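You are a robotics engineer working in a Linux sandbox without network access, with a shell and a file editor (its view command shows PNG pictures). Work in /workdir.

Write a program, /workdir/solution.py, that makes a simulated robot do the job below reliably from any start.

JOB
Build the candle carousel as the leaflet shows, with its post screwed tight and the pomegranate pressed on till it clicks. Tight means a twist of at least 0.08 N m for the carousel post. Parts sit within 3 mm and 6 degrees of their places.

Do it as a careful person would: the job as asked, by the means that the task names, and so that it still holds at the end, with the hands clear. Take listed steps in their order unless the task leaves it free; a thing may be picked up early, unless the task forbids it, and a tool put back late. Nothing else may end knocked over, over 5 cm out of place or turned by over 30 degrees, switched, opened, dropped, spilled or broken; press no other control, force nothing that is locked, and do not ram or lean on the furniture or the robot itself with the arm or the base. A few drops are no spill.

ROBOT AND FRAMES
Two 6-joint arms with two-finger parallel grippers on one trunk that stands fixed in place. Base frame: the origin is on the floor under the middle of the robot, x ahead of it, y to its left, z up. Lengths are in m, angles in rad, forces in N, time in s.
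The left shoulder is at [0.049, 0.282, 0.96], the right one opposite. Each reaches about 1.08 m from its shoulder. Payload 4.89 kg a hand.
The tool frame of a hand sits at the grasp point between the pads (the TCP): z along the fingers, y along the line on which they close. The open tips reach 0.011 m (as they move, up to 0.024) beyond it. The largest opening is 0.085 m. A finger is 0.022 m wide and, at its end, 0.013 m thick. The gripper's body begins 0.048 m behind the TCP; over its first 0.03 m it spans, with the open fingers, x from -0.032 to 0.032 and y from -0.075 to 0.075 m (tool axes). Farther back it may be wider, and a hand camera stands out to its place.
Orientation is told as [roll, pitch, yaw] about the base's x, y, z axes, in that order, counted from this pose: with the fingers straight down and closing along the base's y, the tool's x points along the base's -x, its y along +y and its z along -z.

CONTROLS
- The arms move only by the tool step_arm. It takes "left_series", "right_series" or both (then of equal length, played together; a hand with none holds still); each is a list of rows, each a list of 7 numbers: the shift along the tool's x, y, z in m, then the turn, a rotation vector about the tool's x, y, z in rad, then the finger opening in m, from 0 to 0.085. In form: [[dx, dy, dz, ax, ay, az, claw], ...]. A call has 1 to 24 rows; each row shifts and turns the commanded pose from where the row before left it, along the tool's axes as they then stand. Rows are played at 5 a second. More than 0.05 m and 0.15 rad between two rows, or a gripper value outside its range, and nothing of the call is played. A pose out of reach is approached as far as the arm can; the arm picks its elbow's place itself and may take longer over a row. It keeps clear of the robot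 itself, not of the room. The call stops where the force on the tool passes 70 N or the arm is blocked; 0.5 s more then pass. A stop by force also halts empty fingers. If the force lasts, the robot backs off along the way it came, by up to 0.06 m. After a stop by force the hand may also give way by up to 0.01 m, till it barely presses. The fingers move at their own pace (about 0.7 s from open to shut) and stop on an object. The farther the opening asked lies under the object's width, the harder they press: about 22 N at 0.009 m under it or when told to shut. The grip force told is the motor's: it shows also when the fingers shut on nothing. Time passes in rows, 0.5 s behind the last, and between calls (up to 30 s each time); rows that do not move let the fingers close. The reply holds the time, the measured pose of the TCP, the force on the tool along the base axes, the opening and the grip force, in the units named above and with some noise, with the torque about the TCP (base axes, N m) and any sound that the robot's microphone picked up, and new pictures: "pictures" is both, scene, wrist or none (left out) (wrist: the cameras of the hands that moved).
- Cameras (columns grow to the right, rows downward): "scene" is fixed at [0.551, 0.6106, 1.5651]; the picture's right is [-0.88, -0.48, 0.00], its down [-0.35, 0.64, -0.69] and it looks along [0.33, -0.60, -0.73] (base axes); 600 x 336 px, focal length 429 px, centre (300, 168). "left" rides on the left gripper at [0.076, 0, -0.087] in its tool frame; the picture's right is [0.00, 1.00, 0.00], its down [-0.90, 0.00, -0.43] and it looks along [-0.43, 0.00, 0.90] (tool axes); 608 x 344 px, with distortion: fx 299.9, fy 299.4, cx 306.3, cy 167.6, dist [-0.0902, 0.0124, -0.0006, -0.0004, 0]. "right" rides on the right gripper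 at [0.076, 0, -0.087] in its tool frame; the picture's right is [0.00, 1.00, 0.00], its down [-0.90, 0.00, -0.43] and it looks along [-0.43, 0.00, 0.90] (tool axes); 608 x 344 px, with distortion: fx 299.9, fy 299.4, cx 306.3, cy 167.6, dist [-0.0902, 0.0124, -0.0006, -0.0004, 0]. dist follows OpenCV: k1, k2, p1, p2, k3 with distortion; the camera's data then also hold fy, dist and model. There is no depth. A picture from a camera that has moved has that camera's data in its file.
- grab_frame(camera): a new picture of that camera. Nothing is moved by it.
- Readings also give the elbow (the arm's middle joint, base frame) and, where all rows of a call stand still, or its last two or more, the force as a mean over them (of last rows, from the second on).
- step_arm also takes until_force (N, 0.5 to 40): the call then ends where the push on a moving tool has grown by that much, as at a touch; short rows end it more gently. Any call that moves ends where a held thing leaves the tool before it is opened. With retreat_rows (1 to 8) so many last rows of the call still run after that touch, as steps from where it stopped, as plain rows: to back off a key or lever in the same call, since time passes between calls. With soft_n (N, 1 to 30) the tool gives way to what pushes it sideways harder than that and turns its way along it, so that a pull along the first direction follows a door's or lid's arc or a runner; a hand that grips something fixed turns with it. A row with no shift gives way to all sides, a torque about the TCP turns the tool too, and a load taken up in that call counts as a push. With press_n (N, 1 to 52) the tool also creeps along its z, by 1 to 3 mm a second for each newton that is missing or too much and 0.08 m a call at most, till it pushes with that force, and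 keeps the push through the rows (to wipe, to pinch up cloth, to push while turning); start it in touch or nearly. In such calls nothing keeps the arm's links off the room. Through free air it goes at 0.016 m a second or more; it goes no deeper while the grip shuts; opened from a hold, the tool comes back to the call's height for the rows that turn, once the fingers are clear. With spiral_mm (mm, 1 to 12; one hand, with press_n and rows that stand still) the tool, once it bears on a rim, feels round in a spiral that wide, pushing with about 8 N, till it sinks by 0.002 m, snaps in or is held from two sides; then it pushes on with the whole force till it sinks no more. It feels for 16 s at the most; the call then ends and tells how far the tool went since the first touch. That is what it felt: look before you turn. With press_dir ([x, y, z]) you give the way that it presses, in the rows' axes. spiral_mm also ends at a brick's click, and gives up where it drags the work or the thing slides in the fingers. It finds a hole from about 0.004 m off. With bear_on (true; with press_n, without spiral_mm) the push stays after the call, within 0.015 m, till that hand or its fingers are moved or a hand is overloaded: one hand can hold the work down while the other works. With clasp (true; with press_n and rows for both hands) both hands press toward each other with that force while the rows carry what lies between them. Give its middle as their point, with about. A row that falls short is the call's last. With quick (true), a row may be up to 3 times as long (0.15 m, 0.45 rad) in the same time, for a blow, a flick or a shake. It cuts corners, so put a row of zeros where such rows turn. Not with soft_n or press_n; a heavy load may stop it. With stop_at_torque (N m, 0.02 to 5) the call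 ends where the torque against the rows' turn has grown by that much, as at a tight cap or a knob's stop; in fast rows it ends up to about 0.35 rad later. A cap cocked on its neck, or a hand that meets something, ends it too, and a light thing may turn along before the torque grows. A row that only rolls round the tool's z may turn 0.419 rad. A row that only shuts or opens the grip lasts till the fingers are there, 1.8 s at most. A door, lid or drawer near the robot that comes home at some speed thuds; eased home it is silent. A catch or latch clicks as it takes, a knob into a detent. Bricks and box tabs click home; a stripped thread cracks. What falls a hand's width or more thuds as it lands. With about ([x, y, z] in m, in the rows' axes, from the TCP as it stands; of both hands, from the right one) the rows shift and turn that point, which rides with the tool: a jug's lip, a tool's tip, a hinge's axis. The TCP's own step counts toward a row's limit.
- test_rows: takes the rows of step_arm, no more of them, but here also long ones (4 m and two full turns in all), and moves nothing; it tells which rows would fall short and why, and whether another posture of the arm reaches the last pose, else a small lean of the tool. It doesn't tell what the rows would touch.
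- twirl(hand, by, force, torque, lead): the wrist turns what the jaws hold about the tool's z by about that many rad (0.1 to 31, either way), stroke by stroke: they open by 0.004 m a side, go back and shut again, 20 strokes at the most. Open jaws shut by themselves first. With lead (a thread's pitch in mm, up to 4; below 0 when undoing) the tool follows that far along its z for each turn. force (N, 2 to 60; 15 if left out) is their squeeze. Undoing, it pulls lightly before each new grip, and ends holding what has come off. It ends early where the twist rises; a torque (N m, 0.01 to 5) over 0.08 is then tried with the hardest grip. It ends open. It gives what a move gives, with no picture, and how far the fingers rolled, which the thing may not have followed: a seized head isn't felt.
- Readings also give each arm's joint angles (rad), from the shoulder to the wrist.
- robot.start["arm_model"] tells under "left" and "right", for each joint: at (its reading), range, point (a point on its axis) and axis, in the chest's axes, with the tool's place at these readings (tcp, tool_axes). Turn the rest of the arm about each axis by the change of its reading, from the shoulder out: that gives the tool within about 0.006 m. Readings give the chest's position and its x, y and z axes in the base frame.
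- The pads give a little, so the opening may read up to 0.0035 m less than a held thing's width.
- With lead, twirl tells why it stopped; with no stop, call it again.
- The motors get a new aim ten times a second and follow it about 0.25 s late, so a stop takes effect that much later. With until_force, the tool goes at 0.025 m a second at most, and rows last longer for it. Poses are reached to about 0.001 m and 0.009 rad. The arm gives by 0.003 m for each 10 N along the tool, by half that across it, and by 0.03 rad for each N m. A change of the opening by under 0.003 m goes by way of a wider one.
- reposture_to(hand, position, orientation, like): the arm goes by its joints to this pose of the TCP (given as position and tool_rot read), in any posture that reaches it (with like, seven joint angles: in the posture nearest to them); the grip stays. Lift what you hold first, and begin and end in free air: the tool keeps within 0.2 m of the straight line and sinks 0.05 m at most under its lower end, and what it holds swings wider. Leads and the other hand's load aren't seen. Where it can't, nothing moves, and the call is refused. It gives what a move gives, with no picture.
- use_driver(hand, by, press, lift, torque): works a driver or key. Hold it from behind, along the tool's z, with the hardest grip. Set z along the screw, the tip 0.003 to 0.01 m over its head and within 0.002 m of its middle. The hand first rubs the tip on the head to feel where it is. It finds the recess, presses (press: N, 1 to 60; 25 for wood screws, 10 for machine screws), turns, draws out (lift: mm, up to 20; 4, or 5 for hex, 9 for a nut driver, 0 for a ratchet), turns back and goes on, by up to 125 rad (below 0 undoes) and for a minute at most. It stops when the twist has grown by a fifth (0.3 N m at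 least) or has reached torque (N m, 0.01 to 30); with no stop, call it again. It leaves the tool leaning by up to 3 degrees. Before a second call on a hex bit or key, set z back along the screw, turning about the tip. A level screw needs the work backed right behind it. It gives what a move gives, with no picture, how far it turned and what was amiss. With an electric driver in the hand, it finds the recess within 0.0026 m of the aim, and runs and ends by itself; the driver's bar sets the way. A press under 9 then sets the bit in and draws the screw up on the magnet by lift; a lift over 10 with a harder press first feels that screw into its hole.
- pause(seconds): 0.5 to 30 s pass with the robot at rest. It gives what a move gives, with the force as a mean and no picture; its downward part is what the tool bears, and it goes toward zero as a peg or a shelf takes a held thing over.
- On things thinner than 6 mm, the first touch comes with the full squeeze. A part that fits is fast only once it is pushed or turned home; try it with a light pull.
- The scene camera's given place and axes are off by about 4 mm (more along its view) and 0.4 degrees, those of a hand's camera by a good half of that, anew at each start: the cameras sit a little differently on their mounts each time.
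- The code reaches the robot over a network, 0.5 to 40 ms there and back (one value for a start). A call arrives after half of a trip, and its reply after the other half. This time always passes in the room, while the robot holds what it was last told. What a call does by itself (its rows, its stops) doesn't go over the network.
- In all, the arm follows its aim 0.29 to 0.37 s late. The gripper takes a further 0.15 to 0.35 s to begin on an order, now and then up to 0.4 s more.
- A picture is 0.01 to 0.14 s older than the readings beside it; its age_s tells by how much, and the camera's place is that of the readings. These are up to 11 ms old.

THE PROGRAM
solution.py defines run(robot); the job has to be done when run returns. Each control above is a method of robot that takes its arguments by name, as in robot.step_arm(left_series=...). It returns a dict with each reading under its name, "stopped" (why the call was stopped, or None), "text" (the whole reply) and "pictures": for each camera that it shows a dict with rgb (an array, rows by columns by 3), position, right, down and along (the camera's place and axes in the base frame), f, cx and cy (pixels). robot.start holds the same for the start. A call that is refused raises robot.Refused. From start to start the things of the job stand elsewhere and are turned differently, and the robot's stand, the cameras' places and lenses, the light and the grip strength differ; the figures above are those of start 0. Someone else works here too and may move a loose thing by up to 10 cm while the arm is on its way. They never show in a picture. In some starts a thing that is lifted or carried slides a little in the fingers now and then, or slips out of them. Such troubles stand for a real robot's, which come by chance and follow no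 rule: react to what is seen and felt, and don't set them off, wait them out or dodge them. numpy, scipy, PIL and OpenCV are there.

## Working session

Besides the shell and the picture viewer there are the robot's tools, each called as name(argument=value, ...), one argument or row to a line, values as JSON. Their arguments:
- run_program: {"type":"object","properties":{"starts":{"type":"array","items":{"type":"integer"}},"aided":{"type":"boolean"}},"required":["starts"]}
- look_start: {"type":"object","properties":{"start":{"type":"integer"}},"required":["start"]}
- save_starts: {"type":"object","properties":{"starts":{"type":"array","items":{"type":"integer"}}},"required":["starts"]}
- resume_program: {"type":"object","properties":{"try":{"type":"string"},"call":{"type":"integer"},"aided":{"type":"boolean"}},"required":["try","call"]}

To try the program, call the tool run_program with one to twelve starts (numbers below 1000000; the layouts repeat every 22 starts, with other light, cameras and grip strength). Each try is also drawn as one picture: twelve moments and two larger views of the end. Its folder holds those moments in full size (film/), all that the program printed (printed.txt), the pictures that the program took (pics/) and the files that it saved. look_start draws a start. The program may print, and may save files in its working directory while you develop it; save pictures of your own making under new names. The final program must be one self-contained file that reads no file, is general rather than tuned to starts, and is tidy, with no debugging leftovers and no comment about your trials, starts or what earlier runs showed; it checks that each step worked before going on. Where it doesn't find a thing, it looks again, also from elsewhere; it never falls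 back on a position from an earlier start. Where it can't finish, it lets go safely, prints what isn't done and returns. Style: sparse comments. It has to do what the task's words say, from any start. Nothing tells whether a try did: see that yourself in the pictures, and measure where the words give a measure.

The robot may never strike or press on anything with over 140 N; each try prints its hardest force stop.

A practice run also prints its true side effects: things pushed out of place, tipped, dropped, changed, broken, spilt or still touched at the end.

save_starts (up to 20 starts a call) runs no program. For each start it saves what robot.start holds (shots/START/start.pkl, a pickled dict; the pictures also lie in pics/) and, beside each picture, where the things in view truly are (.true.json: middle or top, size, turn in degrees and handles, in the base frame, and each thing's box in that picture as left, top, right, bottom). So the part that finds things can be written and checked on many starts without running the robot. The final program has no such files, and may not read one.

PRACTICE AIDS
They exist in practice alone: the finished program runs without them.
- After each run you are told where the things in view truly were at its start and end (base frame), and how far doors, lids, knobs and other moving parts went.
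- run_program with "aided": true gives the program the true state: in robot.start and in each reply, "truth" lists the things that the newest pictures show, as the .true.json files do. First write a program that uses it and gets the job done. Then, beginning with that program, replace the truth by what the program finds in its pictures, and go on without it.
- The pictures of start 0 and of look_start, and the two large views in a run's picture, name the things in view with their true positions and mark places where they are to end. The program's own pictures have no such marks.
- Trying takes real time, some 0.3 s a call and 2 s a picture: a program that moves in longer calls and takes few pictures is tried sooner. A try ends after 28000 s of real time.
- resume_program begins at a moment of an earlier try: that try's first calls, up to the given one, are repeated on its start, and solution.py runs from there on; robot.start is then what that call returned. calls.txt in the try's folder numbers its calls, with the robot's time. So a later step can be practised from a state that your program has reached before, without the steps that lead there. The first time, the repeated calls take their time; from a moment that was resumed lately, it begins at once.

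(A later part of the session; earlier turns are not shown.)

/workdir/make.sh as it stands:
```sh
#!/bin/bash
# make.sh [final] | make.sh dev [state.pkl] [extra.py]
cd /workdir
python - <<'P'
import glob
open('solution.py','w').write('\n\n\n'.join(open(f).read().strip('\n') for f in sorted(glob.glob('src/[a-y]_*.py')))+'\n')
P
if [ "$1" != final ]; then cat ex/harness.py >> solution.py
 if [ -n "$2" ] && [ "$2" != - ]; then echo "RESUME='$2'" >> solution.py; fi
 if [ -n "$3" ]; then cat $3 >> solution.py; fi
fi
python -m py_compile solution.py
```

run_program(
  starts=[100,101,102,103,104,105],
)

```text
start 100: the program ran to its end; ended at 786 s after 280 calls; force stops 0; side effects: none; picture: runs/028_start100/film.png
truly, at the start (base frame, m): red tealight middle [0.657, 0.232, 0.751], turned 147.0 degrees; red tealight middle [0.807, 0.152, 0.751], turned 90.0 degrees; red tealight middle [0.679, -0.201, 0.751], turned 173.0 degrees; red tealight middle [0.771, -0.193, 0.751], turned -10.0 degrees; slotted wooden hub middle [0.906, 0.033, 0.748], turned 48.0 degrees; melon vane middle [0.813, 0.081, 0.748], turned -19.0 degrees; melon vane middle [0.772, 0.242, 0.748], turned -42.0 degrees; melon vane middle [0.883, 0.279, 0.747], turned 163.0 degrees; melon vane middle [0.662, -0.352, 0.748], turned 7.0 degrees; melon vane middle [0.875, -0.433, 0.743], turned 16.0 degrees; melon vane middle [0.849, -0.249, 0.748], turned 58.0 degrees; carousel post middle [0.895, -0.07, 0.817], turned 0.0 degrees; pomegranate finial middle [0.847, -0.052, 0.765], turned -140.0 degrees; marble carousel foot middle [0.73, -0.07, 0.753], turned -90.0 degrees; carousel board middle [0.785, -0.07, 0.746], turned -90.0 degrees
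truly, at the end (base frame, m): red tealight middle [0.693, -0.034, 0.769], turned 77.0 degrees; red tealight middle [0.694, -0.106, 0.769], turned 24.0 degrees; red tealight middle [0.767, -0.036, 0.769], turned -133.0 degrees; red tealight middle [0.766, -0.107, 0.769], turned -49.0 degrees; slotted wooden hub middle [0.73, -0.07, 0.891], turned 42.0 degrees; melon vane middle [0.691, -0.104, 0.903], turned -138.0 degrees; melon vane middle [0.681, -0.053, 0.903], turned 161.0 degrees; melon vane middle [0.769, -0.036, 0.903], turned 41.0 degrees; melon vane middle [0.778, -0.087, 0.903], turned -18.0 degrees; melon vane middle [0.74, -0.121, 0.903], turned -78.0 degrees; melon vane middle [0.719, -0.02, 0.903], turned 102.0 degrees; carousel post middle [0.73, -0.07, 0.835], turned 1.0 degrees; pomegranate finial middle [0.73, -0.07, 0.929], turned -150.0 degrees
the hub isn't seen where it was
the hub isn't seen where it was
The carousel is built.

start 101: the program ran to its end; ended at 853 s after 318 calls; force stops 0; side effects: none; picture: runs/028_start101/film.png
truly, at the start (base frame, m): red tealight middle [0.667, 0.174, 0.751], turned -3.0 degrees; red tealight middle [0.931, 0.387, 0.749], turned 98.0 degrees; red tealight middle [0.982, -0.278, 0.742], turned 91.0 degrees; red tealight middle [0.931, -0.189, 0.751], turned -115.0 degrees; slotted wooden hub middle [0.865, -0.061, 0.748], turned 125.0 degrees; melon vane middle [0.742, 0.267, 0.748], turned 177.0 degrees; melon vane middle [0.741, 0.343, 0.748], turned 2.0 degrees; melon vane middle [0.92, 0.109, 0.748], turned 106.0 degrees; melon vane middle [0.704, -0.102, 0.748], turned 9.0 degrees; melon vane middle [0.752, -0.279, 0.748], turned 2.0 degrees; melon vane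 middle [0.852, -0.281, 0.748], turned 169.0 degrees; carousel post middle [0.895, 0.03, 0.817], turned 0.0 degrees; pomegranate finial middle [0.618, -0.162, 0.756], turned -134.0 degrees; marble carousel foot middle [0.73, 0.03, 0.753], turned -90.0 degrees; carousel board middle [0.785, 0.03, 0.746], turned -90.0 degrees
truly, at the end (base frame, m): red tealight middle [0.767, 0.065, 0.769], turned -62.0 degrees; red tealight middle [0.766, -0.006, 0.769], turned 101.0 degrees; red tealight middle [0.695, 0.067, 0.769], turned 93.0 degrees; red tealight middle [0.693, -0.006, 0.769], turned -120.0 degrees; slotted wooden hub middle [0.731, 0.03, 0.891], turned -176.0 degrees; melon vane middle [0.759, -0.013, 0.903], turned -56.0 degrees; melon vane middle [0.703, 0.073, 0.903], turned 124.0 degrees; melon vane middle [0.754, 0.076, 0.903], turned 64.0 degrees; melon vane middle [0.679, 0.027, 0.903], turned -176.0 degrees; melon vane middle [0.782, 0.033, 0.903], turned 4.0 degrees; melon vane middle [0.708, -0.016, 0.903], turned -116.0 degrees; carousel post middle [0.73, 0.03, 0.835], turned -2.0 degrees; pomegranate finial middle [0.73, 0.03, 0.929], turned -129.0 degrees
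The carousel is built.

start 102: the program ran to its end; ended at 732 s after 266 calls; force stops 0; side effects: none; picture: runs/028_start102/film.png
truly, at the start (base frame, m): red tealight middle [0.893, -0.029, 0.751], turned 4.0 degrees; red tealight middle [0.911, 0.342, 0.751], turned 157.0 degrees; red tealight middle [1.003, -0.243, 0.742], turned 98.0 degrees; red tealight middle [0.855, -0.189, 0.751], turned -114.0 degrees; slotted wooden hub middle [0.899, 0.107, 0.748], turned -104.0 degrees; melon vane middle [0.709, 0.354, 0.743], turned -112.0 degrees; melon vane middle [0.745, 0.246, 0.759], turned 90.0 degrees; melon vane middle [0.798, 0.344, 0.748], turned -178.0 degrees; melon vane middle [0.635, -0.121, 0.747], turned -116.0 degrees; melon vane middle [0.762, -0.29, 0.748], turned 6.0 degrees; melon vane middle [0.819, -0.092, 0.748], turned -176.0 degrees; carousel post middle [0.895, 0.03, 0.817], turned 0.0 degrees; pomegranate finial middle [0.702, 0.175, 0.765], turned 19.0 degrees; marble carousel foot middle [0.73, 0.03, 0.753], turned -90.0 degrees; carousel board middle [0.785, 0.03, 0.746], turned -90.0 degrees
truly, at the end (base frame, m): red tealight middle [0.694, 0.066, 0.769], turned 51.0 degrees; red tealight middle [0.767, 0.066, 0.769], turned 94.0 degrees; red tealight middle [0.766, -0.006, 0.769], turned 172.0 degrees; red tealight middle [0.693, -0.006, 0.769], turned -112.0 degrees; slotted wooden hub middle [0.73, 0.03, 0.891], turned -95.0 degrees; melon vane middle [0.726, -0.021, 0.903], turned -94.0 degrees; melon vane middle [0.735, 0.082, 0.903], turned 85.0 degrees; melon vane middle [0.688, 0.06, 0.903], turned 145.0 degrees; melon vane middle [0.772, 0.0, 0.903], turned -35.0 degrees; melon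 vane middle [0.777, 0.052, 0.903], turned 26.0 degrees; melon vane middle [0.684, 0.008, 0.903], turned -155.0 degrees; carousel post middle [0.73, 0.03, 0.835], turned -5.0 degrees; pomegranate finial middle [0.73, 0.03, 0.929], turned 99.0 degrees
The carousel is built.

start 103: the program ran to its end; ended at 744 s after 268 calls; force stops 0; side effects: none; picture: runs/028_start103/film.png
truly, at the start (base frame, m): red tealight middle [0.765, 0.21, 0.751], turned -50.0 degrees; red tealight middle [0.691, 0.274, 0.751], turned -51.0 degrees; red tealight middle [0.959, -0.266, 0.751], turned -141.0 degrees; red tealight middle [0.965, -0.349, 0.751], turned -8.0 degrees; slotted wooden hub middle [1.033, 0.317, 0.739], turned 141.0 degrees; melon vane middle [0.68, 0.156, 0.743], turned -71.0 degrees; melon vane middle [0.826, 0.324, 0.744], turned 96.0 degrees; melon vane middle [0.918, 0.156, 0.748], turned -172.0 degrees; melon vane middle [0.724, -0.273, 0.748], turned 88.0 degrees; melon vane middle [0.795, -0.236, 0.759], turned -90.0 degrees; melon vane middle [0.86, -0.236, 0.759], turned -90.0 degrees; carousel post middle [0.945, -0.02, 0.817], turned 0.0 degrees; pomegranate finial middle [0.828, -0.343, 0.765], turned 139.0 degrees
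truly, at the end (base frame, m): red tealight middle [0.744, 0.017, 0.769], turned 19.0 degrees; red tealight middle [0.815, -0.056, 0.769], turned -28.0 degrees; red tealight middle [0.744, -0.055, 0.769], turned -148.0 degrees; red tealight middle [0.816, 0.016, 0.769], turned -42.0 degrees; slotted wooden hub middle [0.779, -0.02, 0.891], turned 129.0 degrees; melon vane middle [0.729, -0.028, 0.903], turned -171.0 degrees; melon vane middle [0.83, -0.012, 0.903], turned 9.0 degrees; melon vane middle [0.798, 0.028, 0.903], turned 69.0 degrees; melon vane middle [0.748, 0.021, 0.903], turned 129.0 degrees; melon vane middle [0.812, -0.06, 0.903], turned -51.0 degrees; melon vane middle [0.76, -0.068, 0.903], turned -111.0 degrees; carousel post middle [0.78, -0.02, 0.835], turned 3.0 degrees; pomegranate finial middle [0.78, -0.02, 0.929], turned 158.0 degrees
The carousel is built.

start 104: the program ran to its end; ended at 774 s after 269 calls; force stops 0; side effects: none; picture: runs/028_start104/film.png
truly, at the start (base frame, m): red tealight middle [0.953, 0.28, 0.747], turned -109.0 degrees; red tealight middle [0.9, -0.121, 0.751], turned 64.0 degrees; red tealight middle [0.899, -0.413, 0.751], turned 13.0 degrees; red tealight middle [0.876, -0.189, 0.751], turned -8.0 degrees; slotted wooden hub middle [0.893, 0.016, 0.748], turned -81.0 degrees; melon vane middle [0.767, 0.238, 0.748], turned -5.0 degrees; melon vane middle [0.885, 0.23, 0.748], turned -86.0 degrees; melon vane middle [0.72, 0.081, 0.754], turned 5.0 degrees; melon vane middle [0.633, -0.354, 0.743], turned 49.0 degrees; melon vane middle [0.77, -0.399, 0.743], turned 48.0 degrees; melon vane middle [0.694, -0.191, 0.748], turned 3.0 degrees; carousel post middle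 [0.895, -0.07, 0.817], turned 0.0 degrees; pomegranate finial middle [1.038, -0.352, 0.756], turned 47.0 degrees; marble carousel foot middle [0.73, -0.07, 0.753], turned -90.0 degrees; carousel board middle [0.785, -0.07, 0.746], turned -90.0 degrees
truly, at the end (base frame, m): red tealight middle [0.766, -0.034, 0.769], turned -179.0 degrees; red tealight middle [0.693, -0.106, 0.769], turned -14.0 degrees; red tealight middle [0.767, -0.106, 0.769], turned 58.0 degrees; red tealight middle [0.694, -0.035, 0.769], turned -21.0 degrees; slotted wooden hub middle [0.73, -0.07, 0.891], turned -78.0 degrees; melon vane middle [0.719, -0.02, 0.903], turned 102.0 degrees; melon vane middle [0.779, -0.085, 0.903], turned -17.0 degrees; melon vane middle [0.681, -0.054, 0.903], turned 162.0 degrees; melon vane middle [0.768, -0.035, 0.903], turned 42.0 degrees; melon vane middle [0.691, -0.104, 0.903], turned -138.0 degrees; melon vane middle [0.74, -0.12, 0.903], turned -78.0 degrees; carousel post middle [0.73, -0.07, 0.835], turned 20.0 degrees; pomegranate finial middle [0.73, -0.07, 0.929], turned 30.0 degrees
The carousel is built.

start 105: the program ran to its end; ended at 728 s after 257 calls; force stops 0; side effects: none; picture: runs/028_start105/film.png
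truly, at the start (base frame, m): red tealight middle [0.808, 0.144, 0.751], turned -16.0 degrees; red tealight middle [0.816, 0.328, 0.751], turned -8.0 degrees; red tealight middle [0.662, -0.099, 0.751], turned 173.0 degrees; red tealight middle [0.95, -0.325, 0.747], turned 143.0 degrees; slotted wooden hub middle [0.73, 0.154, 0.748], turned -106.0 degrees; melon vane middle [0.694, 0.328, 0.748], turned 19.0 degrees; melon vane middle [0.92, 0.377, 0.743], turned -141.0 degrees; melon vane middle [0.81, 0.246, 0.759], turned 90.0 degrees; melon vane middle [0.745, -0.305, 0.746], turned -149.0 degrees; melon vane middle [0.745, -0.186, 0.759], turned -90.0 degrees; melon vane middle [0.823, -0.165, 0.757], turned 72.0 degrees; carousel post middle [0.895, 0.03, 0.817], turned 0.0 degrees; pomegranate finial middle [0.842, -0.313, 0.765], turned -74.0 degrees; marble carousel foot middle [0.73, 0.03, 0.753], turned -90.0 degrees; carousel board middle [0.785, 0.03, 0.746], turned -90.0 degrees
truly, at the end (base frame, m): red tealight middle [0.767, 0.065, 0.769], turned -3.0 degrees; red tealight middle [0.766, -0.007, 0.769], turned -47.0 degrees; red tealight middle [0.695, 0.066, 0.769], turned -155.0 degrees; red tealight middle [0.693, -0.005, 0.769], turned -163.0 degrees; slotted wooden hub middle [0.73, 0.029, 0.891], turned -128.0 degrees; melon vane middle [0.781, 0.022, 0.903], turned -8.0 degrees; melon vane middle [0.698, -0.011, 0.903], turned -129.0 degrees; melon vane middle [0.762, 0.07, 0.903], turned 52.0 degrees; melon vane middle [0.711, 0.077, 0.903], turned 112.0 degrees; melon vane middle [0.679, 0.037, 0.903], turned 172.0 degrees; melon vane middle [0.75, -0.018, 0.903], turned -68.0 degrees; carousel post middle [0.73, 0.03, 0.835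], turned 8.0 degrees; pomegranate finial middle [0.73, 0.03, 0.929], turned -45.0 degrees
The carousel is built.
```

View /workdir/runs/028_start100/film.png

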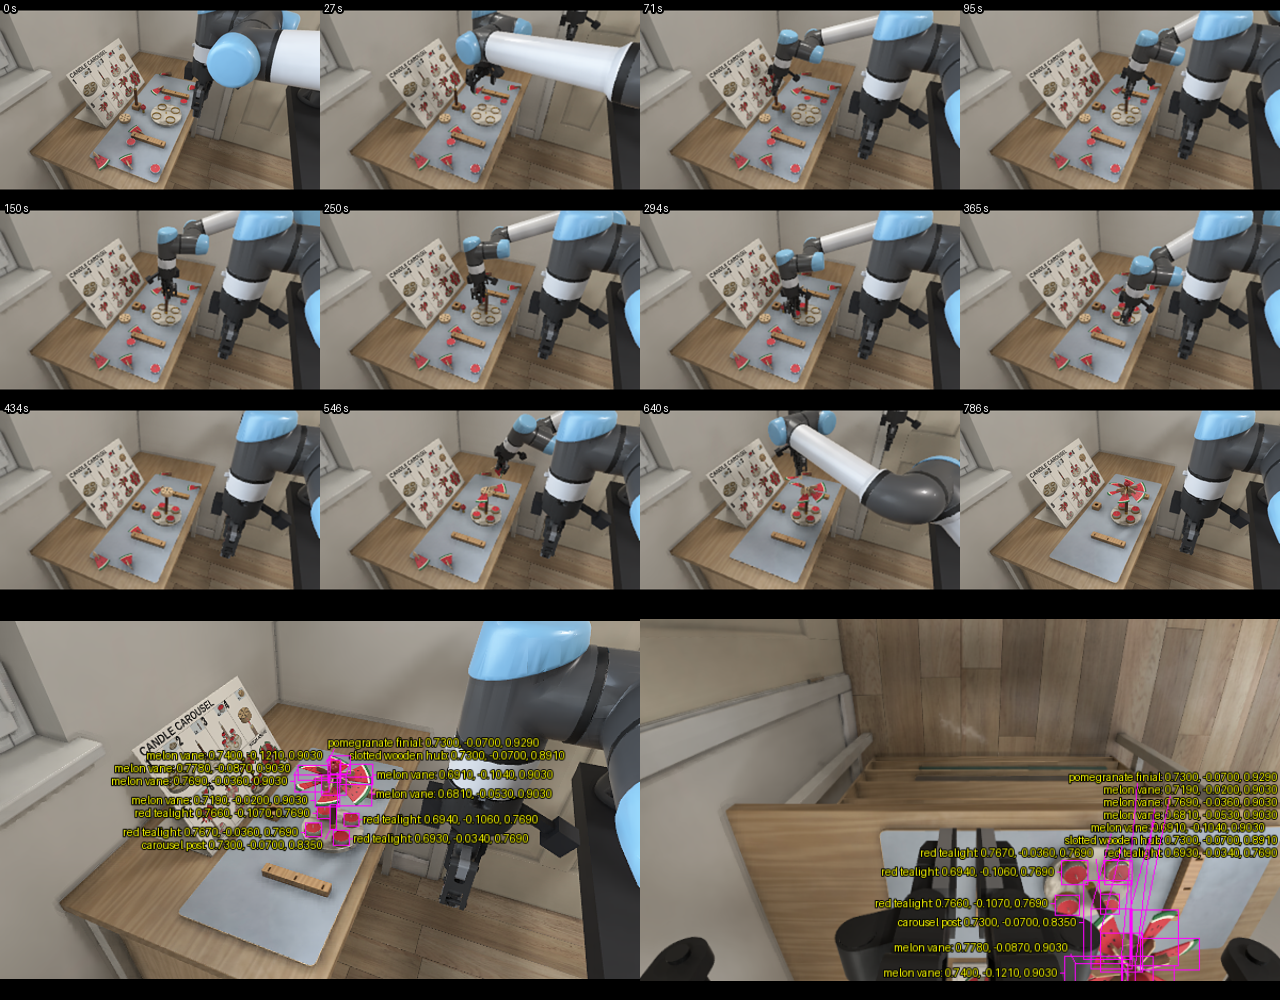

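```bash
cd /workdir; cp -r src old/src28final; cp solution.py old/solution28.py; ls runs/028_start100; ls runs/028_start100/pics | head -5; ls runs/028_start100/pics | wc -l; sed -n 1,12p runs/028_start100/calls.txt | cut -c1-200; cat runs/028_start100/printed.txt; cat ex/harness.py
```

```text
calls.txt
film
film.png
pics
printed.txt
solution.py
000_left.json
000_left.png
000_right.json
000_right.png
000_scene.json
178
1 4.3 s step_arm
2 6.6 s step_arm
3 8.6 s step_arm
4 10.9 s step_arm
5 12.9 s step_arm
6 17.8 s step_arm
7 20.3 s step_arm
8 22.3 s step_arm
9 24.7 s step_arm
10 26.8 s step_arm
11 59.4 s step_arm
12 63.6 s step_arm
the hub isn't seen where it was
the hub isn't seen where it was
The carousel is built.

# ================= development harness (not part of the final program)
import pickle, copyreg, time, os, sys
np.set_printoptions(precision=3, suppress=True, linewidth=170)
KINDS = {k.name: k for k in (FOOTS, *STEPS, LEAFLETS)}
ALLGRIPS = [g for k in STEPS for g in (k.grips, *k.spares)]
LOG = dict(calls=0, views=[], events=[])
def note(*a):
    with open('notes.txt', 'a') as f: print('[%d]' % LOG['calls'], *a, file=f)
_print = print
def print(*a, **k):
    if 'file' in k: return _print(*a, **k)
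    _print('[%d]' % LOG['calls'], *a); note('PRINT', *a)
class Spy:
    def __init__(s, robot): s.r = robot; s.start = robot.start; s.Refused = robot.Refused
    def __getattr__(s, name):
        def call(**k):
            LOG['calls'] += 1
            r = getattr(s.r, name)(**k)
            if 'truth' in r: LOG['truth'] = r['truth']
            h = 'left' if 'left_series' in k or k.get('hand') == 'left' else 'right'
            heard = [l for l in r['text'].splitlines() if l.startswith('heard')]
            with open('moves.txt', 'a') as f:
                _print(LOG['calls'], name, h, len(k.get(h + '_series', [])), {a: b for a, b in k.items() if 'series' not in a and a != 'hand'}, 't', r.get('time'), r.get(h + '_position'), 'F', r.get(h + '_contact_force'), 'w', r.get(h + '_gripper_width'), r.get('stopped') or '', *heard, file=f)
            if heard: note(*heard)
            if name == 'step_arm' and k.get('pictures'):
                LOG['views'].append(LOG['calls'])
                pickle.dump(dict(pic=r['pictures'][h], cam=h, read={a: b for a, b in r.items() if a not in ('pictures', 'text')}), open('view%d.pkl' % LOG['calls'], 'wb'))
            return r
        return call
def dump_state(job):
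    W = job.world; ix = {id(t): k for k, t in enumerate(W.things)}
    things = [dict(t.__dict__, kind=t.kind.name, shape=None, base=ix.get(id(t.base)), tried=collections.Counter()) for t in W.things]
    arms = [dict(a.__dict__, robot=None, readings=None, world=None, held=ix.get(id(a.held)), grips=a.grips and ALLGRIPS.index(a.grips)) for a in job.arms]
    rest = {}
    read = {k: v for k, v in job.arms[0].readings.items() if k != 'pictures'}
    pickle.dump(dict(world=dict(W.__dict__, things=things), arms=arms, rest=rest, read=read, calls=LOG['calls']), open('state%d.pkl' % LOG['calls'], 'wb'))
def load_state(path, robot):
    S = pickle.load(open(path, 'rb')); read = S['read']
    job = Job.__new__(Job); job.__dict__.update(S['rest']); W = job.world = World(); W.__dict__.update(S['world'])
    W.things = []
    for d in S['world']['things']:
        t = Thing(KINDS[d['kind']], d['T']); t.__dict__.update({k: v for k, v in d.items() if k not in ('kind', 'shape')}); W.things.append(t)
    for t in W.things: t.base = None if t.base is None else W.things[t.base]
    job.arms = []
    for d in S['arms']:
        a = Arm(robot, d['hand'], read, W); a.__dict__.update({k: v for k, v in d.items() if k not in ('robot', 'readings', 'world')}); a.held = None if a.held is None else W.things[a.held]; a.grips = None if a.grips is None else ALLGRIPS[a.grips]; job.arms.append(a)
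    LOG['calls'] = S['calls']
    return job
def wrap(cls, name, after=None, before=None):
    old = getattr(cls, name)
    def new(self, *a, **k):
        pre = before(self, *a, **k) if before else None
        r = old(self, *a, **k)
        if after: after(self, r, pre, *a, **k)
        return r
    setattr(cls, name, new)
def diff(A, B, axes=None):
    axes = A if axes is None else axes
    return 'mm %s deg %s' % (np.round((B[:3, 3] - A[:3, 3]) @ axes[:3, :3] * 1000, 1), np.round(np.degrees(rotvec(B[:3, :3] @ A[:3, :3].T) @ axes[:3, :3]), 1))
def mid(t, T): return T @ pose((0.018, 0, -0.0128) if t.kind is VANES else (0, 0, 0))
wrap(Job, 'step', before=lambda j: dump_state(j))
wrap(Job, 'take', before=lambda j, arm, t, G, g, tool: note('take', t.kind.name, t.centre, 'tilt %.0f' % np.degrees(between(t.T[:3, 2], Z)), arm.hand, 'set', [t.kind.grips, *t.kind.spares].index(G), 'grip', g, 'pitch %.0f skew %.1f lean %.0f' % (np.degrees(np.arctan2(G.after[g][0, 2], -G.after[g][2, 2])), gap(G.after[g], G.before[g])[1], np.degrees(between(tool[:3, 2], -Z)))))
wrap(Job, 'sight_load', before=lambda j, arm, v, **k: arm.held.held, after=lambda j, r, pre, arm, v, **k: note('  load' + '(felt)' * bool(k.get('felt')), ' '.join('%.2f' % e[4][1] for e in LOG['events'] if e[0] == LOG['calls'] and e[1] == 'sight_load'), diff(mid(arm.held, pre), mid(arm.held, arm.held.held), np.eye(4))))
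wrap(World, 'track', before=lambda w, b, v: b.T, after=lambda w, r, pre, b, v: note('  track', b.kind.name, r, '%.2f n %.0f' % LOG['events'][-1][4][1:], diff(pre, b.T, np.eye(4))))
wrap(World, 'sits', after=lambda w, r, pre, t, v: note('  sits', t.kind.name, r, '%.2f n %.0f' % LOG['events'][-1][4][1:], diff(*(T @ pose(t.shape.centre) for T in (LOG['events'][-1][3], LOG['events'][-1][4][0])))))
wrap(Job, 'insert', before=lambda j, arm, *a: (LOG['calls'], arm.held.held), after=lambda j, r, pre, arm, seat: note('  insert', arm.held.kind.name, r, 'calls', LOG['calls'] - pre[0], 'end', diff(mid(arm.held, arm.held.tool_for(seat, arm.aim) @ arm.held.held), mid(arm.held, arm.held.T), seat)))
wrap(Job, 'lay_down', before=lambda j, arm: note('lay_down', arm.held.kind.name))
wrap(Job, 'look_around', before=lambda j, hints: j.world.lacking() and note('look_around', [k.name for k in j.world.lacking()], len(hints)))
wrap(World, 'refit', before=lambda w, t, v: t.T, after=lambda w, r, pre, t, v: note('  refit', t.kind.name, r, 'offset %.1f tilt %.0f' % (1000 * offset(t.kind, pre, t.T), np.degrees(between(t.T[:3, 2], Z)))))
wrap(World, 'admit', before=lambda w, t: len(w.things), after=lambda w, r, pre, t: len(w.things) > pre and LOG['calls'] > 10 and note('  found', t.kind.name, t.centre, 'tilt %.0f merit %.2f' % (np.degrees(between(t.T[:3, 2], Z)), t.merit)))
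_fit = fit
def fit(shape, T, views, cover, doubt, *a):
    r = _fit(shape, T, views, cover, doubt, *a)
    who = sys._getframe(1).f_code.co_name
    if who == 'attempt': who = sys._getframe(2).f_code.co_name
    if who in ('sits', 'sight_load', 'track'):
        LOG['events'].append((LOG['calls'], who, [k.name for k in KINDS.values() if k.shape is shape][0], T, r, [v.T for v in views]))
    return r
RESUME = None
PATIENCE = 18
_run = run
def run(robot):
    global Job
    robot = Spy(robot); t0 = time.process_time()
    job = load_state(RESUME, robot) if RESUME else Job(robot)
    if RESUME: job.survey = lambda: None
    cls, Job = Job, lambda robot: job
    try: _run(robot)
    finally:
        Job = cls
        pickle.dump(LOG['events'], open('events.pkl', 'wb')); dump_state(job)
        print('cpu %.0f s, time %s' % (time.process_time() - t0, job.arms[0].readings['time']))
```

```bash
cd /workdir; ./make.sh dev - ; tail -3 solution.py; df -h /workdir | tail -1; du -sh runs
```

```text
        Job = cls
        pickle.dump(LOG['events'], open('events.pkl', 'wb')); dump_state(job)
        print('cpu %.0f s, time %s' % (time.process_time() - t0, job.arms[0].readings['time']))
/dev/vda        252G  8.5G   73G  11% /
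6.6G	runs
```

run_program(
  starts=[100,106,107,108,109,110,111,112,113,114],
)

```text
start 100: the program ran to its end; ended at 861 s after 301 calls; force stops 0; side effects: none; picture: runs/029_start100/film.png
truly, at the start (base frame, m): red tealight middle [0.657, 0.232, 0.751], turned 147.0 degrees; red tealight middle [0.807, 0.152, 0.751], turned 90.0 degrees; red tealight middle [0.679, -0.201, 0.751], turned 173.0 degrees; red tealight middle [0.771, -0.193, 0.751], turned -10.0 degrees; slotted wooden hub middle [0.906, 0.033, 0.748], turned 48.0 degrees; melon vane middle [0.813, 0.081, 0.748], turned -19.0 degrees; melon vane middle [0.772, 0.242, 0.748], turned -42.0 degrees; melon vane middle [0.883, 0.279, 0.747], turned 163.0 degrees; melon vane middle [0.662, -0.352, 0.748], turned 7.0 degrees; melon vane middle [0.875, -0.433, 0.743], turned 16.0 degrees; melon vane middle [0.849, -0.249, 0.748], turned 58.0 degrees; carousel post middle [0.895, -0.07, 0.817], turned 0.0 degrees; pomegranate finial middle [0.847, -0.052, 0.765], turned -140.0 degrees; marble carousel foot middle [0.73, -0.07, 0.753], turned -90.0 degrees; carousel board middle [0.785, -0.07, 0.746], turned -90.0 degrees
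truly, at the end (base frame, m): red tealight middle [0.694, -0.034, 0.769], turned 89.0 degrees; red tealight middle [0.693, -0.105, 0.769], turned 24.0 degrees; red tealight middle [0.767, -0.035, 0.769], turned 104.0 degrees; red tealight middle [0.766, -0.107, 0.769], turned -37.0 degrees; slotted wooden hub middle [0.73, -0.07, 0.891], turned 41.0 degrees; melon vane middle [0.69, -0.103, 0.903], turned -140.0 degrees; melon vane middle [0.682, -0.052, 0.903], turned 160.0 degrees; melon vane middle [0.769, -0.037, 0.903], turned 40.0 degrees; melon vane middle [0.778, -0.088, 0.903], turned -20.0 degrees; melon vane middle [0.739, -0.121, 0.903], turned -80.0 degrees; melon vane middle [0.721, -0.019, 0.903], turned 101.0 degrees; carousel post middle [0.73, -0.07, 0.835], turned 4.0 degrees; pomegranate finial middle [0.73, -0.07, 0.929], turned -151.0 degrees
[264] the hub isn't seen where it was
[267] the hub isn't seen where it was
[279] a tealight doesn't sit in its place
[301] The carousel is built.
[301] cpu 172 s, time 861.5

start 106: the program ran to its end; ended at 814 s after 272 calls; force stops 0; side effects: none; picture: runs/029_start106/film.png
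truly, at the start (base frame, m): red tealight middle [0.777, 0.165, 0.751], turned -52.0 degrees; red tealight middle [0.874, -0.045, 0.751], turned 81.0 degrees; red tealight middle [0.698, -0.089, 0.751], turned 72.0 degrees; red tealight middle [0.709, -0.264, 0.751], turned 34.0 degrees; slotted wooden hub middle [0.892, 0.102, 0.748], turned -15.0 degrees; melon vane middle [0.745, 0.343, 0.748], turned -156.0 degrees; melon vane middle [0.652, 0.162, 0.748], turned -100.0 degrees; melon vane middle [0.971, 0.357, 0.741], turned -130.0 degrees; melon vane middle [0.648, -0.177, 0.749], turned -4.0 degrees; melon vane middle [0.991, -0.239, 0.739], turned 123.0 degrees; melon vane middle [0.861, -0.168, 0.748], turned 51.0 degrees; carousel post middle [0.895, 0.03, 0.817], turned 0.0 degrees; pomegranate finial middle [0.83, -0.268, 0.765], turned -48.0 degrees; marble carousel foot middle [0.73, 0.03, 0.753], turned -90.0 degrees; carousel board middle [0.785, 0.03, 0.746], turned -90.0 degrees
truly, at the end (base frame, m): red tealight middle [0.766, -0.006, 0.769], turned -85.0 degrees; red tealight middle [0.693, 0.066, 0.769], turned 114.0 degrees; red tealight middle [0.766, 0.067, 0.769], turned 105.0 degrees; red tealight middle [0.693, -0.005, 0.769], turned 80.0 degrees; slotted wooden hub middle [0.729, 0.03, 0.891], turned 23.0 degrees; melon vane middle [0.736, 0.081, 0.903], turned 83.0 degrees; melon vane middle [0.689, 0.062, 0.903], turned 143.0 degrees; melon vane middle [0.777, 0.05, 0.903], turned 23.0 degrees; melon vane middle [0.77, -0.002, 0.903], turned -38.0 degrees; melon vane middle [0.722, -0.021, 0.903], turned -98.0 degrees; melon vane middle [0.682, 0.011, 0.903], turned -157.0 degrees; carousel post middle [0.73, 0.03, 0.835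], turned -2.0 degrees; pomegranate finial middle [0.73, 0.03, 0.929], turned -20.0 degrees
[61] the fingers closed to 28.3 mm on a tealight
[272] The carousel is built.
[272] cpu 141 s, time 814.5

start 107: the program ran to its end; ended at 747 s after 271 calls; force stops 0; side effects: none; picture: runs/029_start107/film.png
truly, at the start (base frame, m): red tealight middle [0.674, 0.275, 0.751], turned 33.0 degrees; red tealight middle [0.931, 0.198, 0.751], turned 118.0 degrees; red tealight middle [0.811, -0.353, 0.751], turned 176.0 degrees; red tealight middle [0.95, -0.323, 0.748], turned 51.0 degrees; slotted wooden hub middle [0.95, 0.305, 0.746], turned -133.0 degrees; melon vane middle [0.814, 0.27, 0.748], turned 98.0 degrees; melon vane middle [0.85, -0.087, 0.748], turned -97.0 degrees; melon vane middle [0.746, 0.101, 0.748], turned -176.0 degrees; melon vane middle [0.68, -0.236, 0.759], turned -90.0 degrees; melon vane middle [0.706, -0.32, 0.748], turned 178.0 degrees; melon vane middle [0.814, -0.247, 0.754], turned 62.0 degrees; carousel post middle [0.895, -0.02, 0.817], turned 0.0 degrees; pomegranate finial middle [0.632, -0.163, 0.765], turned 139.0 degrees; marble carousel foot middle [0.73, -0.02, 0.753], turned -90.0 degrees; carousel board middle [0.785, -0.02, 0.746], turned -90.0 degrees
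truly, at the end (base frame, m): red tealight middle [0.767, 0.015, 0.769], turned 32.0 degrees; red tealight middle [0.694, 0.016, 0.769], turned 123.0 degrees; red tealight middle [0.765, -0.056, 0.769], turned -160.0 degrees; red tealight middle [0.693, -0.056, 0.769], turned 61.0 degrees; slotted wooden hub middle [0.73, -0.02, 0.891], turned -145.0 degrees; melon vane middle [0.776, -0.043, 0.903], turned -25.0 degrees; melon vane middle [0.687, -0.049, 0.903], turned -145.0 degrees; melon vane middle [0.772, 0.009, 0.903], turned 35.0 degrees; melon vane middle [0.734, -0.072, 0.903], turned -85.0 degrees; melon vane middle [0.684, 0.002, 0.903], turned 155.0 degrees; melon vane middle [0.725, 0.031, 0.903], turned 95.0 degrees; carousel post middle [0.73, -0.02, 0.835], turned -3.0 degrees; pomegranate finial middle [0.73, -0.02, 0.929], turned 172.0 degrees
[271] The carousel is built.
[271] cpu 129 s, time 746.9

start 108: the program ran to its end; ended at 752 s after 262 calls; force stops 0; side effects: none; picture: runs/029_start108/film.png
truly, at the start (base frame, m): red tealight middle [0.89, 0.228, 0.751], turned 4.0 degrees; red tealight middle [0.711, 0.241, 0.751], turned 66.0 degrees; red tealight middle [0.899, -0.06, 0.751], turned -1.0 degrees; red tealight middle [0.696, -0.296, 0.751], turned 139.0 degrees; slotted wooden hub middle [0.987, 0.277, 0.739], turned 74.0 degrees; melon vane middle [0.625, 0.123, 0.743], turned 52.0 degrees; melon vane middle [0.909, 0.344, 0.743], turned -111.0 degrees; melon vane middle [0.853, 0.104, 0.748], turned -165.0 degrees; melon vane middle [0.8, -0.363, 0.743], turned 14.0 degrees; melon vane middle [0.907, -0.195, 0.748], turned 146.0 degrees; melon vane middle [0.81, -0.236, 0.759], turned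 -90.0 degrees; carousel post middle [0.895, -0.02, 0.817], turned 0.0 degrees; pomegranate finial middle [0.617, 0.042, 0.756], turned -94.0 degrees; marble carousel foot middle [0.73, -0.02, 0.753], turned -90.0 degrees; carousel board middle [0.785, -0.02, 0.746], turned -90.0 degrees
truly, at the end (base frame, m): red tealight middle [0.766, 0.015, 0.769], turned -48.0 degrees; red tealight middle [0.693, 0.016, 0.769], turned 21.0 degrees; red tealight middle [0.692, -0.056, 0.769], turned -94.0 degrees; red tealight middle [0.765, -0.057, 0.769], turned 150.0 degrees; slotted wooden hub middle [0.729, -0.02, 0.891], turned 48.0 degrees; melon vane middle [0.764, 0.018, 0.903], turned 48.0 degrees; melon vane middle [0.779, -0.03, 0.903], turned -12.0 degrees; melon vane middle [0.679, -0.008, 0.903], turned 168.0 degrees; melon vane middle [0.714, 0.03, 0.903], turned 107.0 degrees; melon vane middle [0.694, -0.058, 0.903], turned -132.0 degrees; melon vane middle [0.744, -0.069, 0.903], turned -72.0 degrees; carousel post middle [0.729, -0.02, 0.835], turned 13.0 degrees; pomegranate finial middle [0.729, -0.02, 0.929], turned -160.0 degrees
[262] The carousel is built.
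[262] cpu 129 s, time 751.5

start 109: the program ran to its end; ended at 816 s after 308 calls; force stops 0; side effects: none; picture: runs/029_start109/film.png
truly, at the start (base frame, m): red tealight middle [0.562, 0.262, 0.748], turned -12.0 degrees; red tealight middle [0.549, -0.078, 0.751], turned 125.0 degrees; red tealight middle [0.918, -0.101, 0.751], turned 128.0 degrees; red tealight middle [0.858, -0.058, 0.751], turned -152.0 degrees; slotted wooden hub middle [0.695, 0.315, 0.739], turned -131.0 degrees; melon vane middle [0.47, 0.119, 0.748], turned -82.0 degrees; melon vane middle [0.565, 0.065, 0.759], turned 135.0 degrees; melon vane middle [0.611, 0.111, 0.759], turned 135.0 degrees; melon vane middle [0.977, -0.25, 0.748], turned -133.0 degrees; melon vane middle [0.85, -0.309, 0.748], turned -12.0 degrees; melon vane middle [0.916, -0.196, 0.759], turned -45.0 degrees; carousel post middle [0.824, 0.018, 0.817], turned 45.0 degrees; pomegranate finial middle [0.794, -0.021, 0.765], turned -178.0 degrees; marble carousel foot middle [0.707, -0.099, 0.753], turned -45.0 degrees; carousel board middle [0.746, -0.06, 0.746], turned -45.0 degrees
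truly, at the end (base frame, m): red tealight middle [0.759, -0.099, 0.769], turned 82.0 degrees; red tealight middle [0.656, -0.098, 0.769], turned 86.0 degrees; red tealight middle [0.707, -0.149, 0.769], turned 158.0 degrees; red tealight middle [0.707, -0.048, 0.769], turned -166.0 degrees; slotted wooden hub middle [0.707, -0.099, 0.891], turned -161.0 degrees; melon vane middle [0.717, -0.048, 0.903], turned 79.0 degrees; melon vane middle [0.669, -0.065, 0.903], turned 139.0 degrees; melon vane middle [0.697, -0.149, 0.903], turned -101.0 degrees; melon vane middle [0.746, -0.133, 0.903], turned -41.0 degrees; melon vane middle [0.756, -0.082, 0.903], turned 19.0 degrees; melon vane middle [0.659, -0.116, 0.903], turned -161.0 degrees; carousel post middle [0.707, -0.099, 0.835], turned 41.0 degrees; pomegranate finial middle [0.707, -0.099, 0.929], turned -92.0 degrees
[308] The carousel is built.
[308] cpu 130 s, time 815.6

start 110: the program ran to its end; ended at 732 s after 245 calls; force stops 0; side effects: none; picture: runs/029_start110/film.png
truly, at the start (base frame, m): red tealight middle [0.936, 0.156, 0.751], turned 103.0 degrees; red tealight middle [0.881, 0.261, 0.751], turned 13.0 degrees; red tealight middle [0.883, -0.153, 0.751], turned 9.0 degrees; red tealight middle [0.843, -0.327, 0.751], turned 16.0 degrees; slotted wooden hub middle [0.908, 0.068, 0.748], turned 21.0 degrees; melon vane middle [0.708, 0.122, 0.748], turned -76.0 degrees; melon vane middle [0.748, 0.231, 0.748], turned -46.0 degrees; melon vane middle [1.035, 0.288, 0.739], turned 114.0 degrees; melon vane middle [0.967, -0.292, 0.743], turned 172.0 degrees; melon vane middle [0.743, -0.346, 0.748], turned 21.0 degrees; melon vane middle [0.965, -0.212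, 0.743], turned 169.0 degrees; carousel post middle [0.945, -0.02, 0.817], turned 0.0 degrees; pomegranate finial middle [0.801, 0.099, 0.765], turned -85.0 degrees; marble carousel foot middle [0.78, -0.02, 0.753], turned -90.0 degrees; carousel board middle [0.835, -0.02, 0.746], turned -90.0 degrees
truly, at the end (base frame, m): red tealight middle [0.743, -0.056, 0.769], turned 122.0 degrees; red tealight middle [0.815, 0.016, 0.769], turned -66.0 degrees; red tealight middle [0.743, 0.016, 0.769], turned -8.0 degrees; red tealight middle [0.815, -0.056, 0.769], turned 112.0 degrees; slotted wooden hub middle [0.779, -0.02, 0.891], turned 16.0 degrees; melon vane middle [0.742, 0.015, 0.903], turned 136.0 degrees; melon vane middle [0.766, -0.07, 0.903], turned -104.0 degrees; melon vane middle [0.829, -0.006, 0.903], turned 16.0 degrees; melon vane middle [0.792, 0.03, 0.903], turned 76.0 degrees; melon vane middle [0.816, -0.056, 0.903], turned -44.0 degrees; melon vane middle [0.73, -0.034, 0.903], turned -164.0 degrees; carousel post middle [0.779, -0.02, 0.835], turned 4.0 degrees; pomegranate finial middle [0.779, -0.02, 0.929], turned -40.0 degrees
[245] The carousel is built.
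[245] cpu 131 s, time 732.0

start 111: the program ran to its end; ended at 770 s after 260 calls; force stops 0; side effects: none; picture: runs/029_start111/film.png
truly, at the start (base frame, m): red tealight middle [0.902, 0.375, 0.751], turned -27.0 degrees; red tealight middle [0.837, 0.339, 0.751], turned 58.0 degrees; red tealight middle [0.668, -0.226, 0.751], turned 129.0 degrees; red tealight middle [0.753, -0.099, 0.751], turned 67.0 degrees; slotted wooden hub middle [0.914, 0.132, 0.748], turned -85.0 degrees; melon vane middle [0.921, 0.214, 0.745], turned -2.0 degrees; melon vane middle [0.728, 0.149, 0.748], turned -2.0 degrees; melon vane middle [0.81, 0.246, 0.759], turned 90.0 degrees; melon vane middle [0.642, -0.112, 0.755], turned -62.0 degrees; melon vane middle [0.745, -0.186, 0.759], turned -90.0 degrees; melon vane middle [0.775, -0.292, 0.748], turned -23.0 degrees; carousel post middle [0.895, 0.03, 0.817], turned 0.0 degrees; pomegranate finial middle [0.899, -0.141, 0.765], turned 80.0 degrees; marble carousel foot middle [0.73, 0.03, 0.753], turned -90.0 degrees
truly, at the end (base frame, m): red tealight middle [0.766, -0.006, 0.769], turned -115.0 degrees; red tealight middle [0.766, 0.065, 0.769], turned 53.0 degrees; red tealight middle [0.693, -0.006, 0.769], turned 177.0 degrees; red tealight middle [0.693, 0.066, 0.769], turned 165.0 degrees; slotted wooden hub middle [0.73, 0.03, 0.891], turned -85.0 degrees; melon vane middle [0.776, 0.008, 0.903], turned -25.0 degrees; melon vane middle [0.683, 0.052, 0.903], turned 155.0 degrees; melon vane middle [0.687, 0.001, 0.903], turned -145.0 degrees; melon vane middle [0.734, -0.021, 0.903], turned -85.0 degrees; melon vane middle [0.772, 0.059, 0.903], turned 35.0 degrees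; melon vane middle [0.726, 0.081, 0.903], turned 95.0 degrees; carousel post middle [0.73, 0.03, 0.835], turned -2.0 degrees; pomegranate finial middle [0.73, 0.03, 0.929], turned 83.0 degrees
[260] The carousel is built.
[260] cpu 138 s, time 769.9

start 112: the program ran to its end; ended at 791 s after 273 calls; force stops 0; side effects: none; picture: runs/029_start112/film.png
truly, at the start (base frame, m): red tealight middle [0.881, 0.095, 0.751], turned -161.0 degrees; red tealight middle [0.761, -0.085, 0.751], turned 165.0 degrees; red tealight middle [0.919, -0.161, 0.751], turned 174.0 degrees; red tealight middle [0.807, -0.301, 0.751], turned 175.0 degrees; slotted wooden hub middle [0.774, 0.347, 0.748], turned -52.0 degrees; melon vane middle [0.612, 0.17, 0.741], turned 65.0 degrees; melon vane middle [0.954, 0.353, 0.744], turned -41.0 degrees; melon vane middle [0.732, 0.158, 0.748], turned 11.0 degrees; melon vane middle [0.729, -0.277, 0.748], turned 92.0 degrees; melon vane middle [0.679, -0.184, 0.748], turned -29.0 degrees; melon vane middle [0.894, -0.068, 0.748], turned 163.0 degrees; carousel post middle [0.895, 0.03, 0.817], turned 0.0 degrees; pomegranate finial middle [0.648, -0.076, 0.765], turned 73.0 degrees; marble carousel foot middle [0.73, 0.03, 0.753], turned -90.0 degrees; carousel board middle [0.785, 0.03, 0.746], turned -90.0 degrees
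truly, at the end (base frame, m): red tealight middle [0.694, -0.006, 0.769], turned -125.0 degrees; red tealight middle [0.693, 0.066, 0.769], turned -171.0 degrees; red tealight middle [0.765, -0.006, 0.769], turned -109.0 degrees; red tealight middle [0.766, 0.066, 0.769], turned -78.0 degrees; slotted wooden hub middle [0.73, 0.03, 0.891], turned -74.0 degrees; melon vane middle [0.766, 0.067, 0.903], turned 46.0 degrees; melon vane middle [0.78, 0.017, 0.903], turned -14.0 degrees; melon vane middle [0.68, 0.042, 0.903], turned 166.0 degrees; melon vane middle [0.716, 0.079, 0.903], turned 106.0 degrees; melon vane middle [0.694, -0.007, 0.903], turned -134.0 degrees; melon vane middle [0.744, -0.02, 0.903], turned -74.0 degrees; carousel post middle [0.73, 0.03, 0.835], turned 3.0 degrees; pomegranate finial middle [0.73, 0.03, 0.929], turned -17.0 degrees
[193] a vane slipped out of the fingers
[221] a vane slipped out of the fingers
[273] The carousel is built.
[273] cpu 137 s, time 790.9

start 113: the program ran to its end; ended at 754 s after 276 calls; force stops 0; side effects: none; picture: runs/029_start113/film.png
truly, at the start (base frame, m): red tealight middle [0.711, 0.162, 0.751], turned 103.0 degrees; red tealight middle [0.787, 0.178, 0.751], turned -37.0 degrees; red tealight middle [0.808, -0.118, 0.751], turned 27.0 degrees; red tealight middle [0.834, -0.212, 0.751], turned -154.0 degrees; slotted wooden hub middle [0.893, -0.046, 0.748], turned 110.0 degrees; melon vane middle [0.678, 0.348, 0.748], turned -57.0 degrees; melon vane middle [0.791, 0.281, 0.748], turned 148.0 degrees; melon vane middle [0.917, 0.346, 0.746], turned -7.0 degrees; melon vane middle [0.637, -0.151, 0.748], turned -103.0 degrees; melon vane middle [0.913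, -0.25, 0.743], turned 174.0 degrees; melon vane middle [0.842, -0.336, 0.743], turned 125.0 degrees; carousel post middle [0.895, 0.03, 0.817], turned 0.0 degrees; pomegranate finial middle [0.775, -0.173, 0.765], turned -97.0 degrees; marble carousel foot middle [0.73, 0.03, 0.753], turned -90.0 degrees; carousel board middle [0.785, 0.03, 0.746], turned -90.0 degrees
truly, at the end (base frame, m): red tealight middle [0.767, 0.066, 0.769], turned 167.0 degrees; red tealight middle [0.695, 0.067, 0.769], turned 35.0 degrees; red tealight middle [0.693, -0.005, 0.769], turned -42.0 degrees; red tealight middle [0.765, -0.007, 0.769], turned -161.0 degrees; slotted wooden hub middle [0.729, 0.03, 0.891], turned 123.0 degrees; melon vane middle [0.756, -0.014, 0.903], turned -58.0 degrees; melon vane middle [0.753, 0.076, 0.903], turned 63.0 degrees; melon vane middle [0.702, 0.073, 0.903], turned 122.0 degrees; melon vane middle [0.678, 0.028, 0.903], turned -177.0 degrees; melon vane middle [0.705, -0.015, 0.903], turned -118.0 degrees; melon vane middle [0.781, 0.032, 0.903], turned 3.0 degrees; carousel post middle [0.73, 0.03, 0.835], turned 1.0 degrees; pomegranate finial middle [0.73, 0.03, 0.929], turned -79.0 degrees
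[276] The carousel is built.
[276] cpu 127 s, time 754.5

start 114: the program ran to its end; ended at 783 s after 280 calls; force stops 0; side effects: none; picture: runs/029_start114/film.png
truly, at the start (base frame, m): red tealight middle [0.905, 0.291, 0.747], turned 88.0 degrees; red tealight middle [0.813, 0.244, 0.751], turned 99.0 degrees; red tealight middle [0.947, -0.413, 0.749], turned 17.0 degrees; red tealight middle [0.882, -0.313, 0.751], turned 33.0 degrees; slotted wooden hub middle [0.862, -0.005, 0.748], turned 16.0 degrees; melon vane middle [0.651, 0.172, 0.746], turned -157.0 degrees; melon vane middle [0.917, 0.136, 0.747], turned 23.0 degrees; melon vane middle [0.81, 0.146, 0.759], turned 90.0 degrees; melon vane middle [0.642, -0.269, 0.743], turned -44.0 degrees; melon vane middle [0.893, -0.198, 0.748], turned 74.0 degrees; melon vane middle [0.759, -0.403, 0.743], turned 38.0 degrees; carousel post middle [0.895, -0.07, 0.817], turned 0.0 degrees; pomegranate finial middle [0.873, -0.118, 0.765], turned -103.0 degrees; marble carousel foot middle [0.73, -0.07, 0.753], turned -90.0 degrees; carousel board middle [0.785, -0.07, 0.746], turned -90.0 degrees
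truly, at the end (base frame, m): red tealight middle [0.766, -0.034, 0.769], turned -99.0 degrees; red tealight middle [0.694, -0.034, 0.769], turned 57.0 degrees; red tealight middle [0.766, -0.106, 0.769], turned 107.0 degrees; red tealight middle [0.694, -0.107, 0.769], turned 30.0 degrees; slotted wooden hub middle [0.73, -0.07, 0.891], turned -17.0 degrees; melon vane middle [0.779, -0.085, 0.903], turned -17.0 degrees; melon vane middle [0.768, -0.035, 0.903], turned 43.0 degrees; melon vane middle [0.681, -0.055, 0.903], turned 163.0 degrees; melon vane middle [0.719, -0.019, 0.903], turned 103.0 degrees; melon vane middle [0.692, -0.105, 0.903], turned -137.0 degrees; melon vane middle [0.742, -0.12, 0.903], turned -77.0 degrees; carousel post middle [0.73, -0.07, 0.835], turned 4.0 degrees; pomegranate finial middle [0.73, -0.07, 0.929], turned 173.0 degrees
[158] a vane slipped out of the fingers
[280] The carousel is built.
[280] cpu 135 s, time 783.4
```

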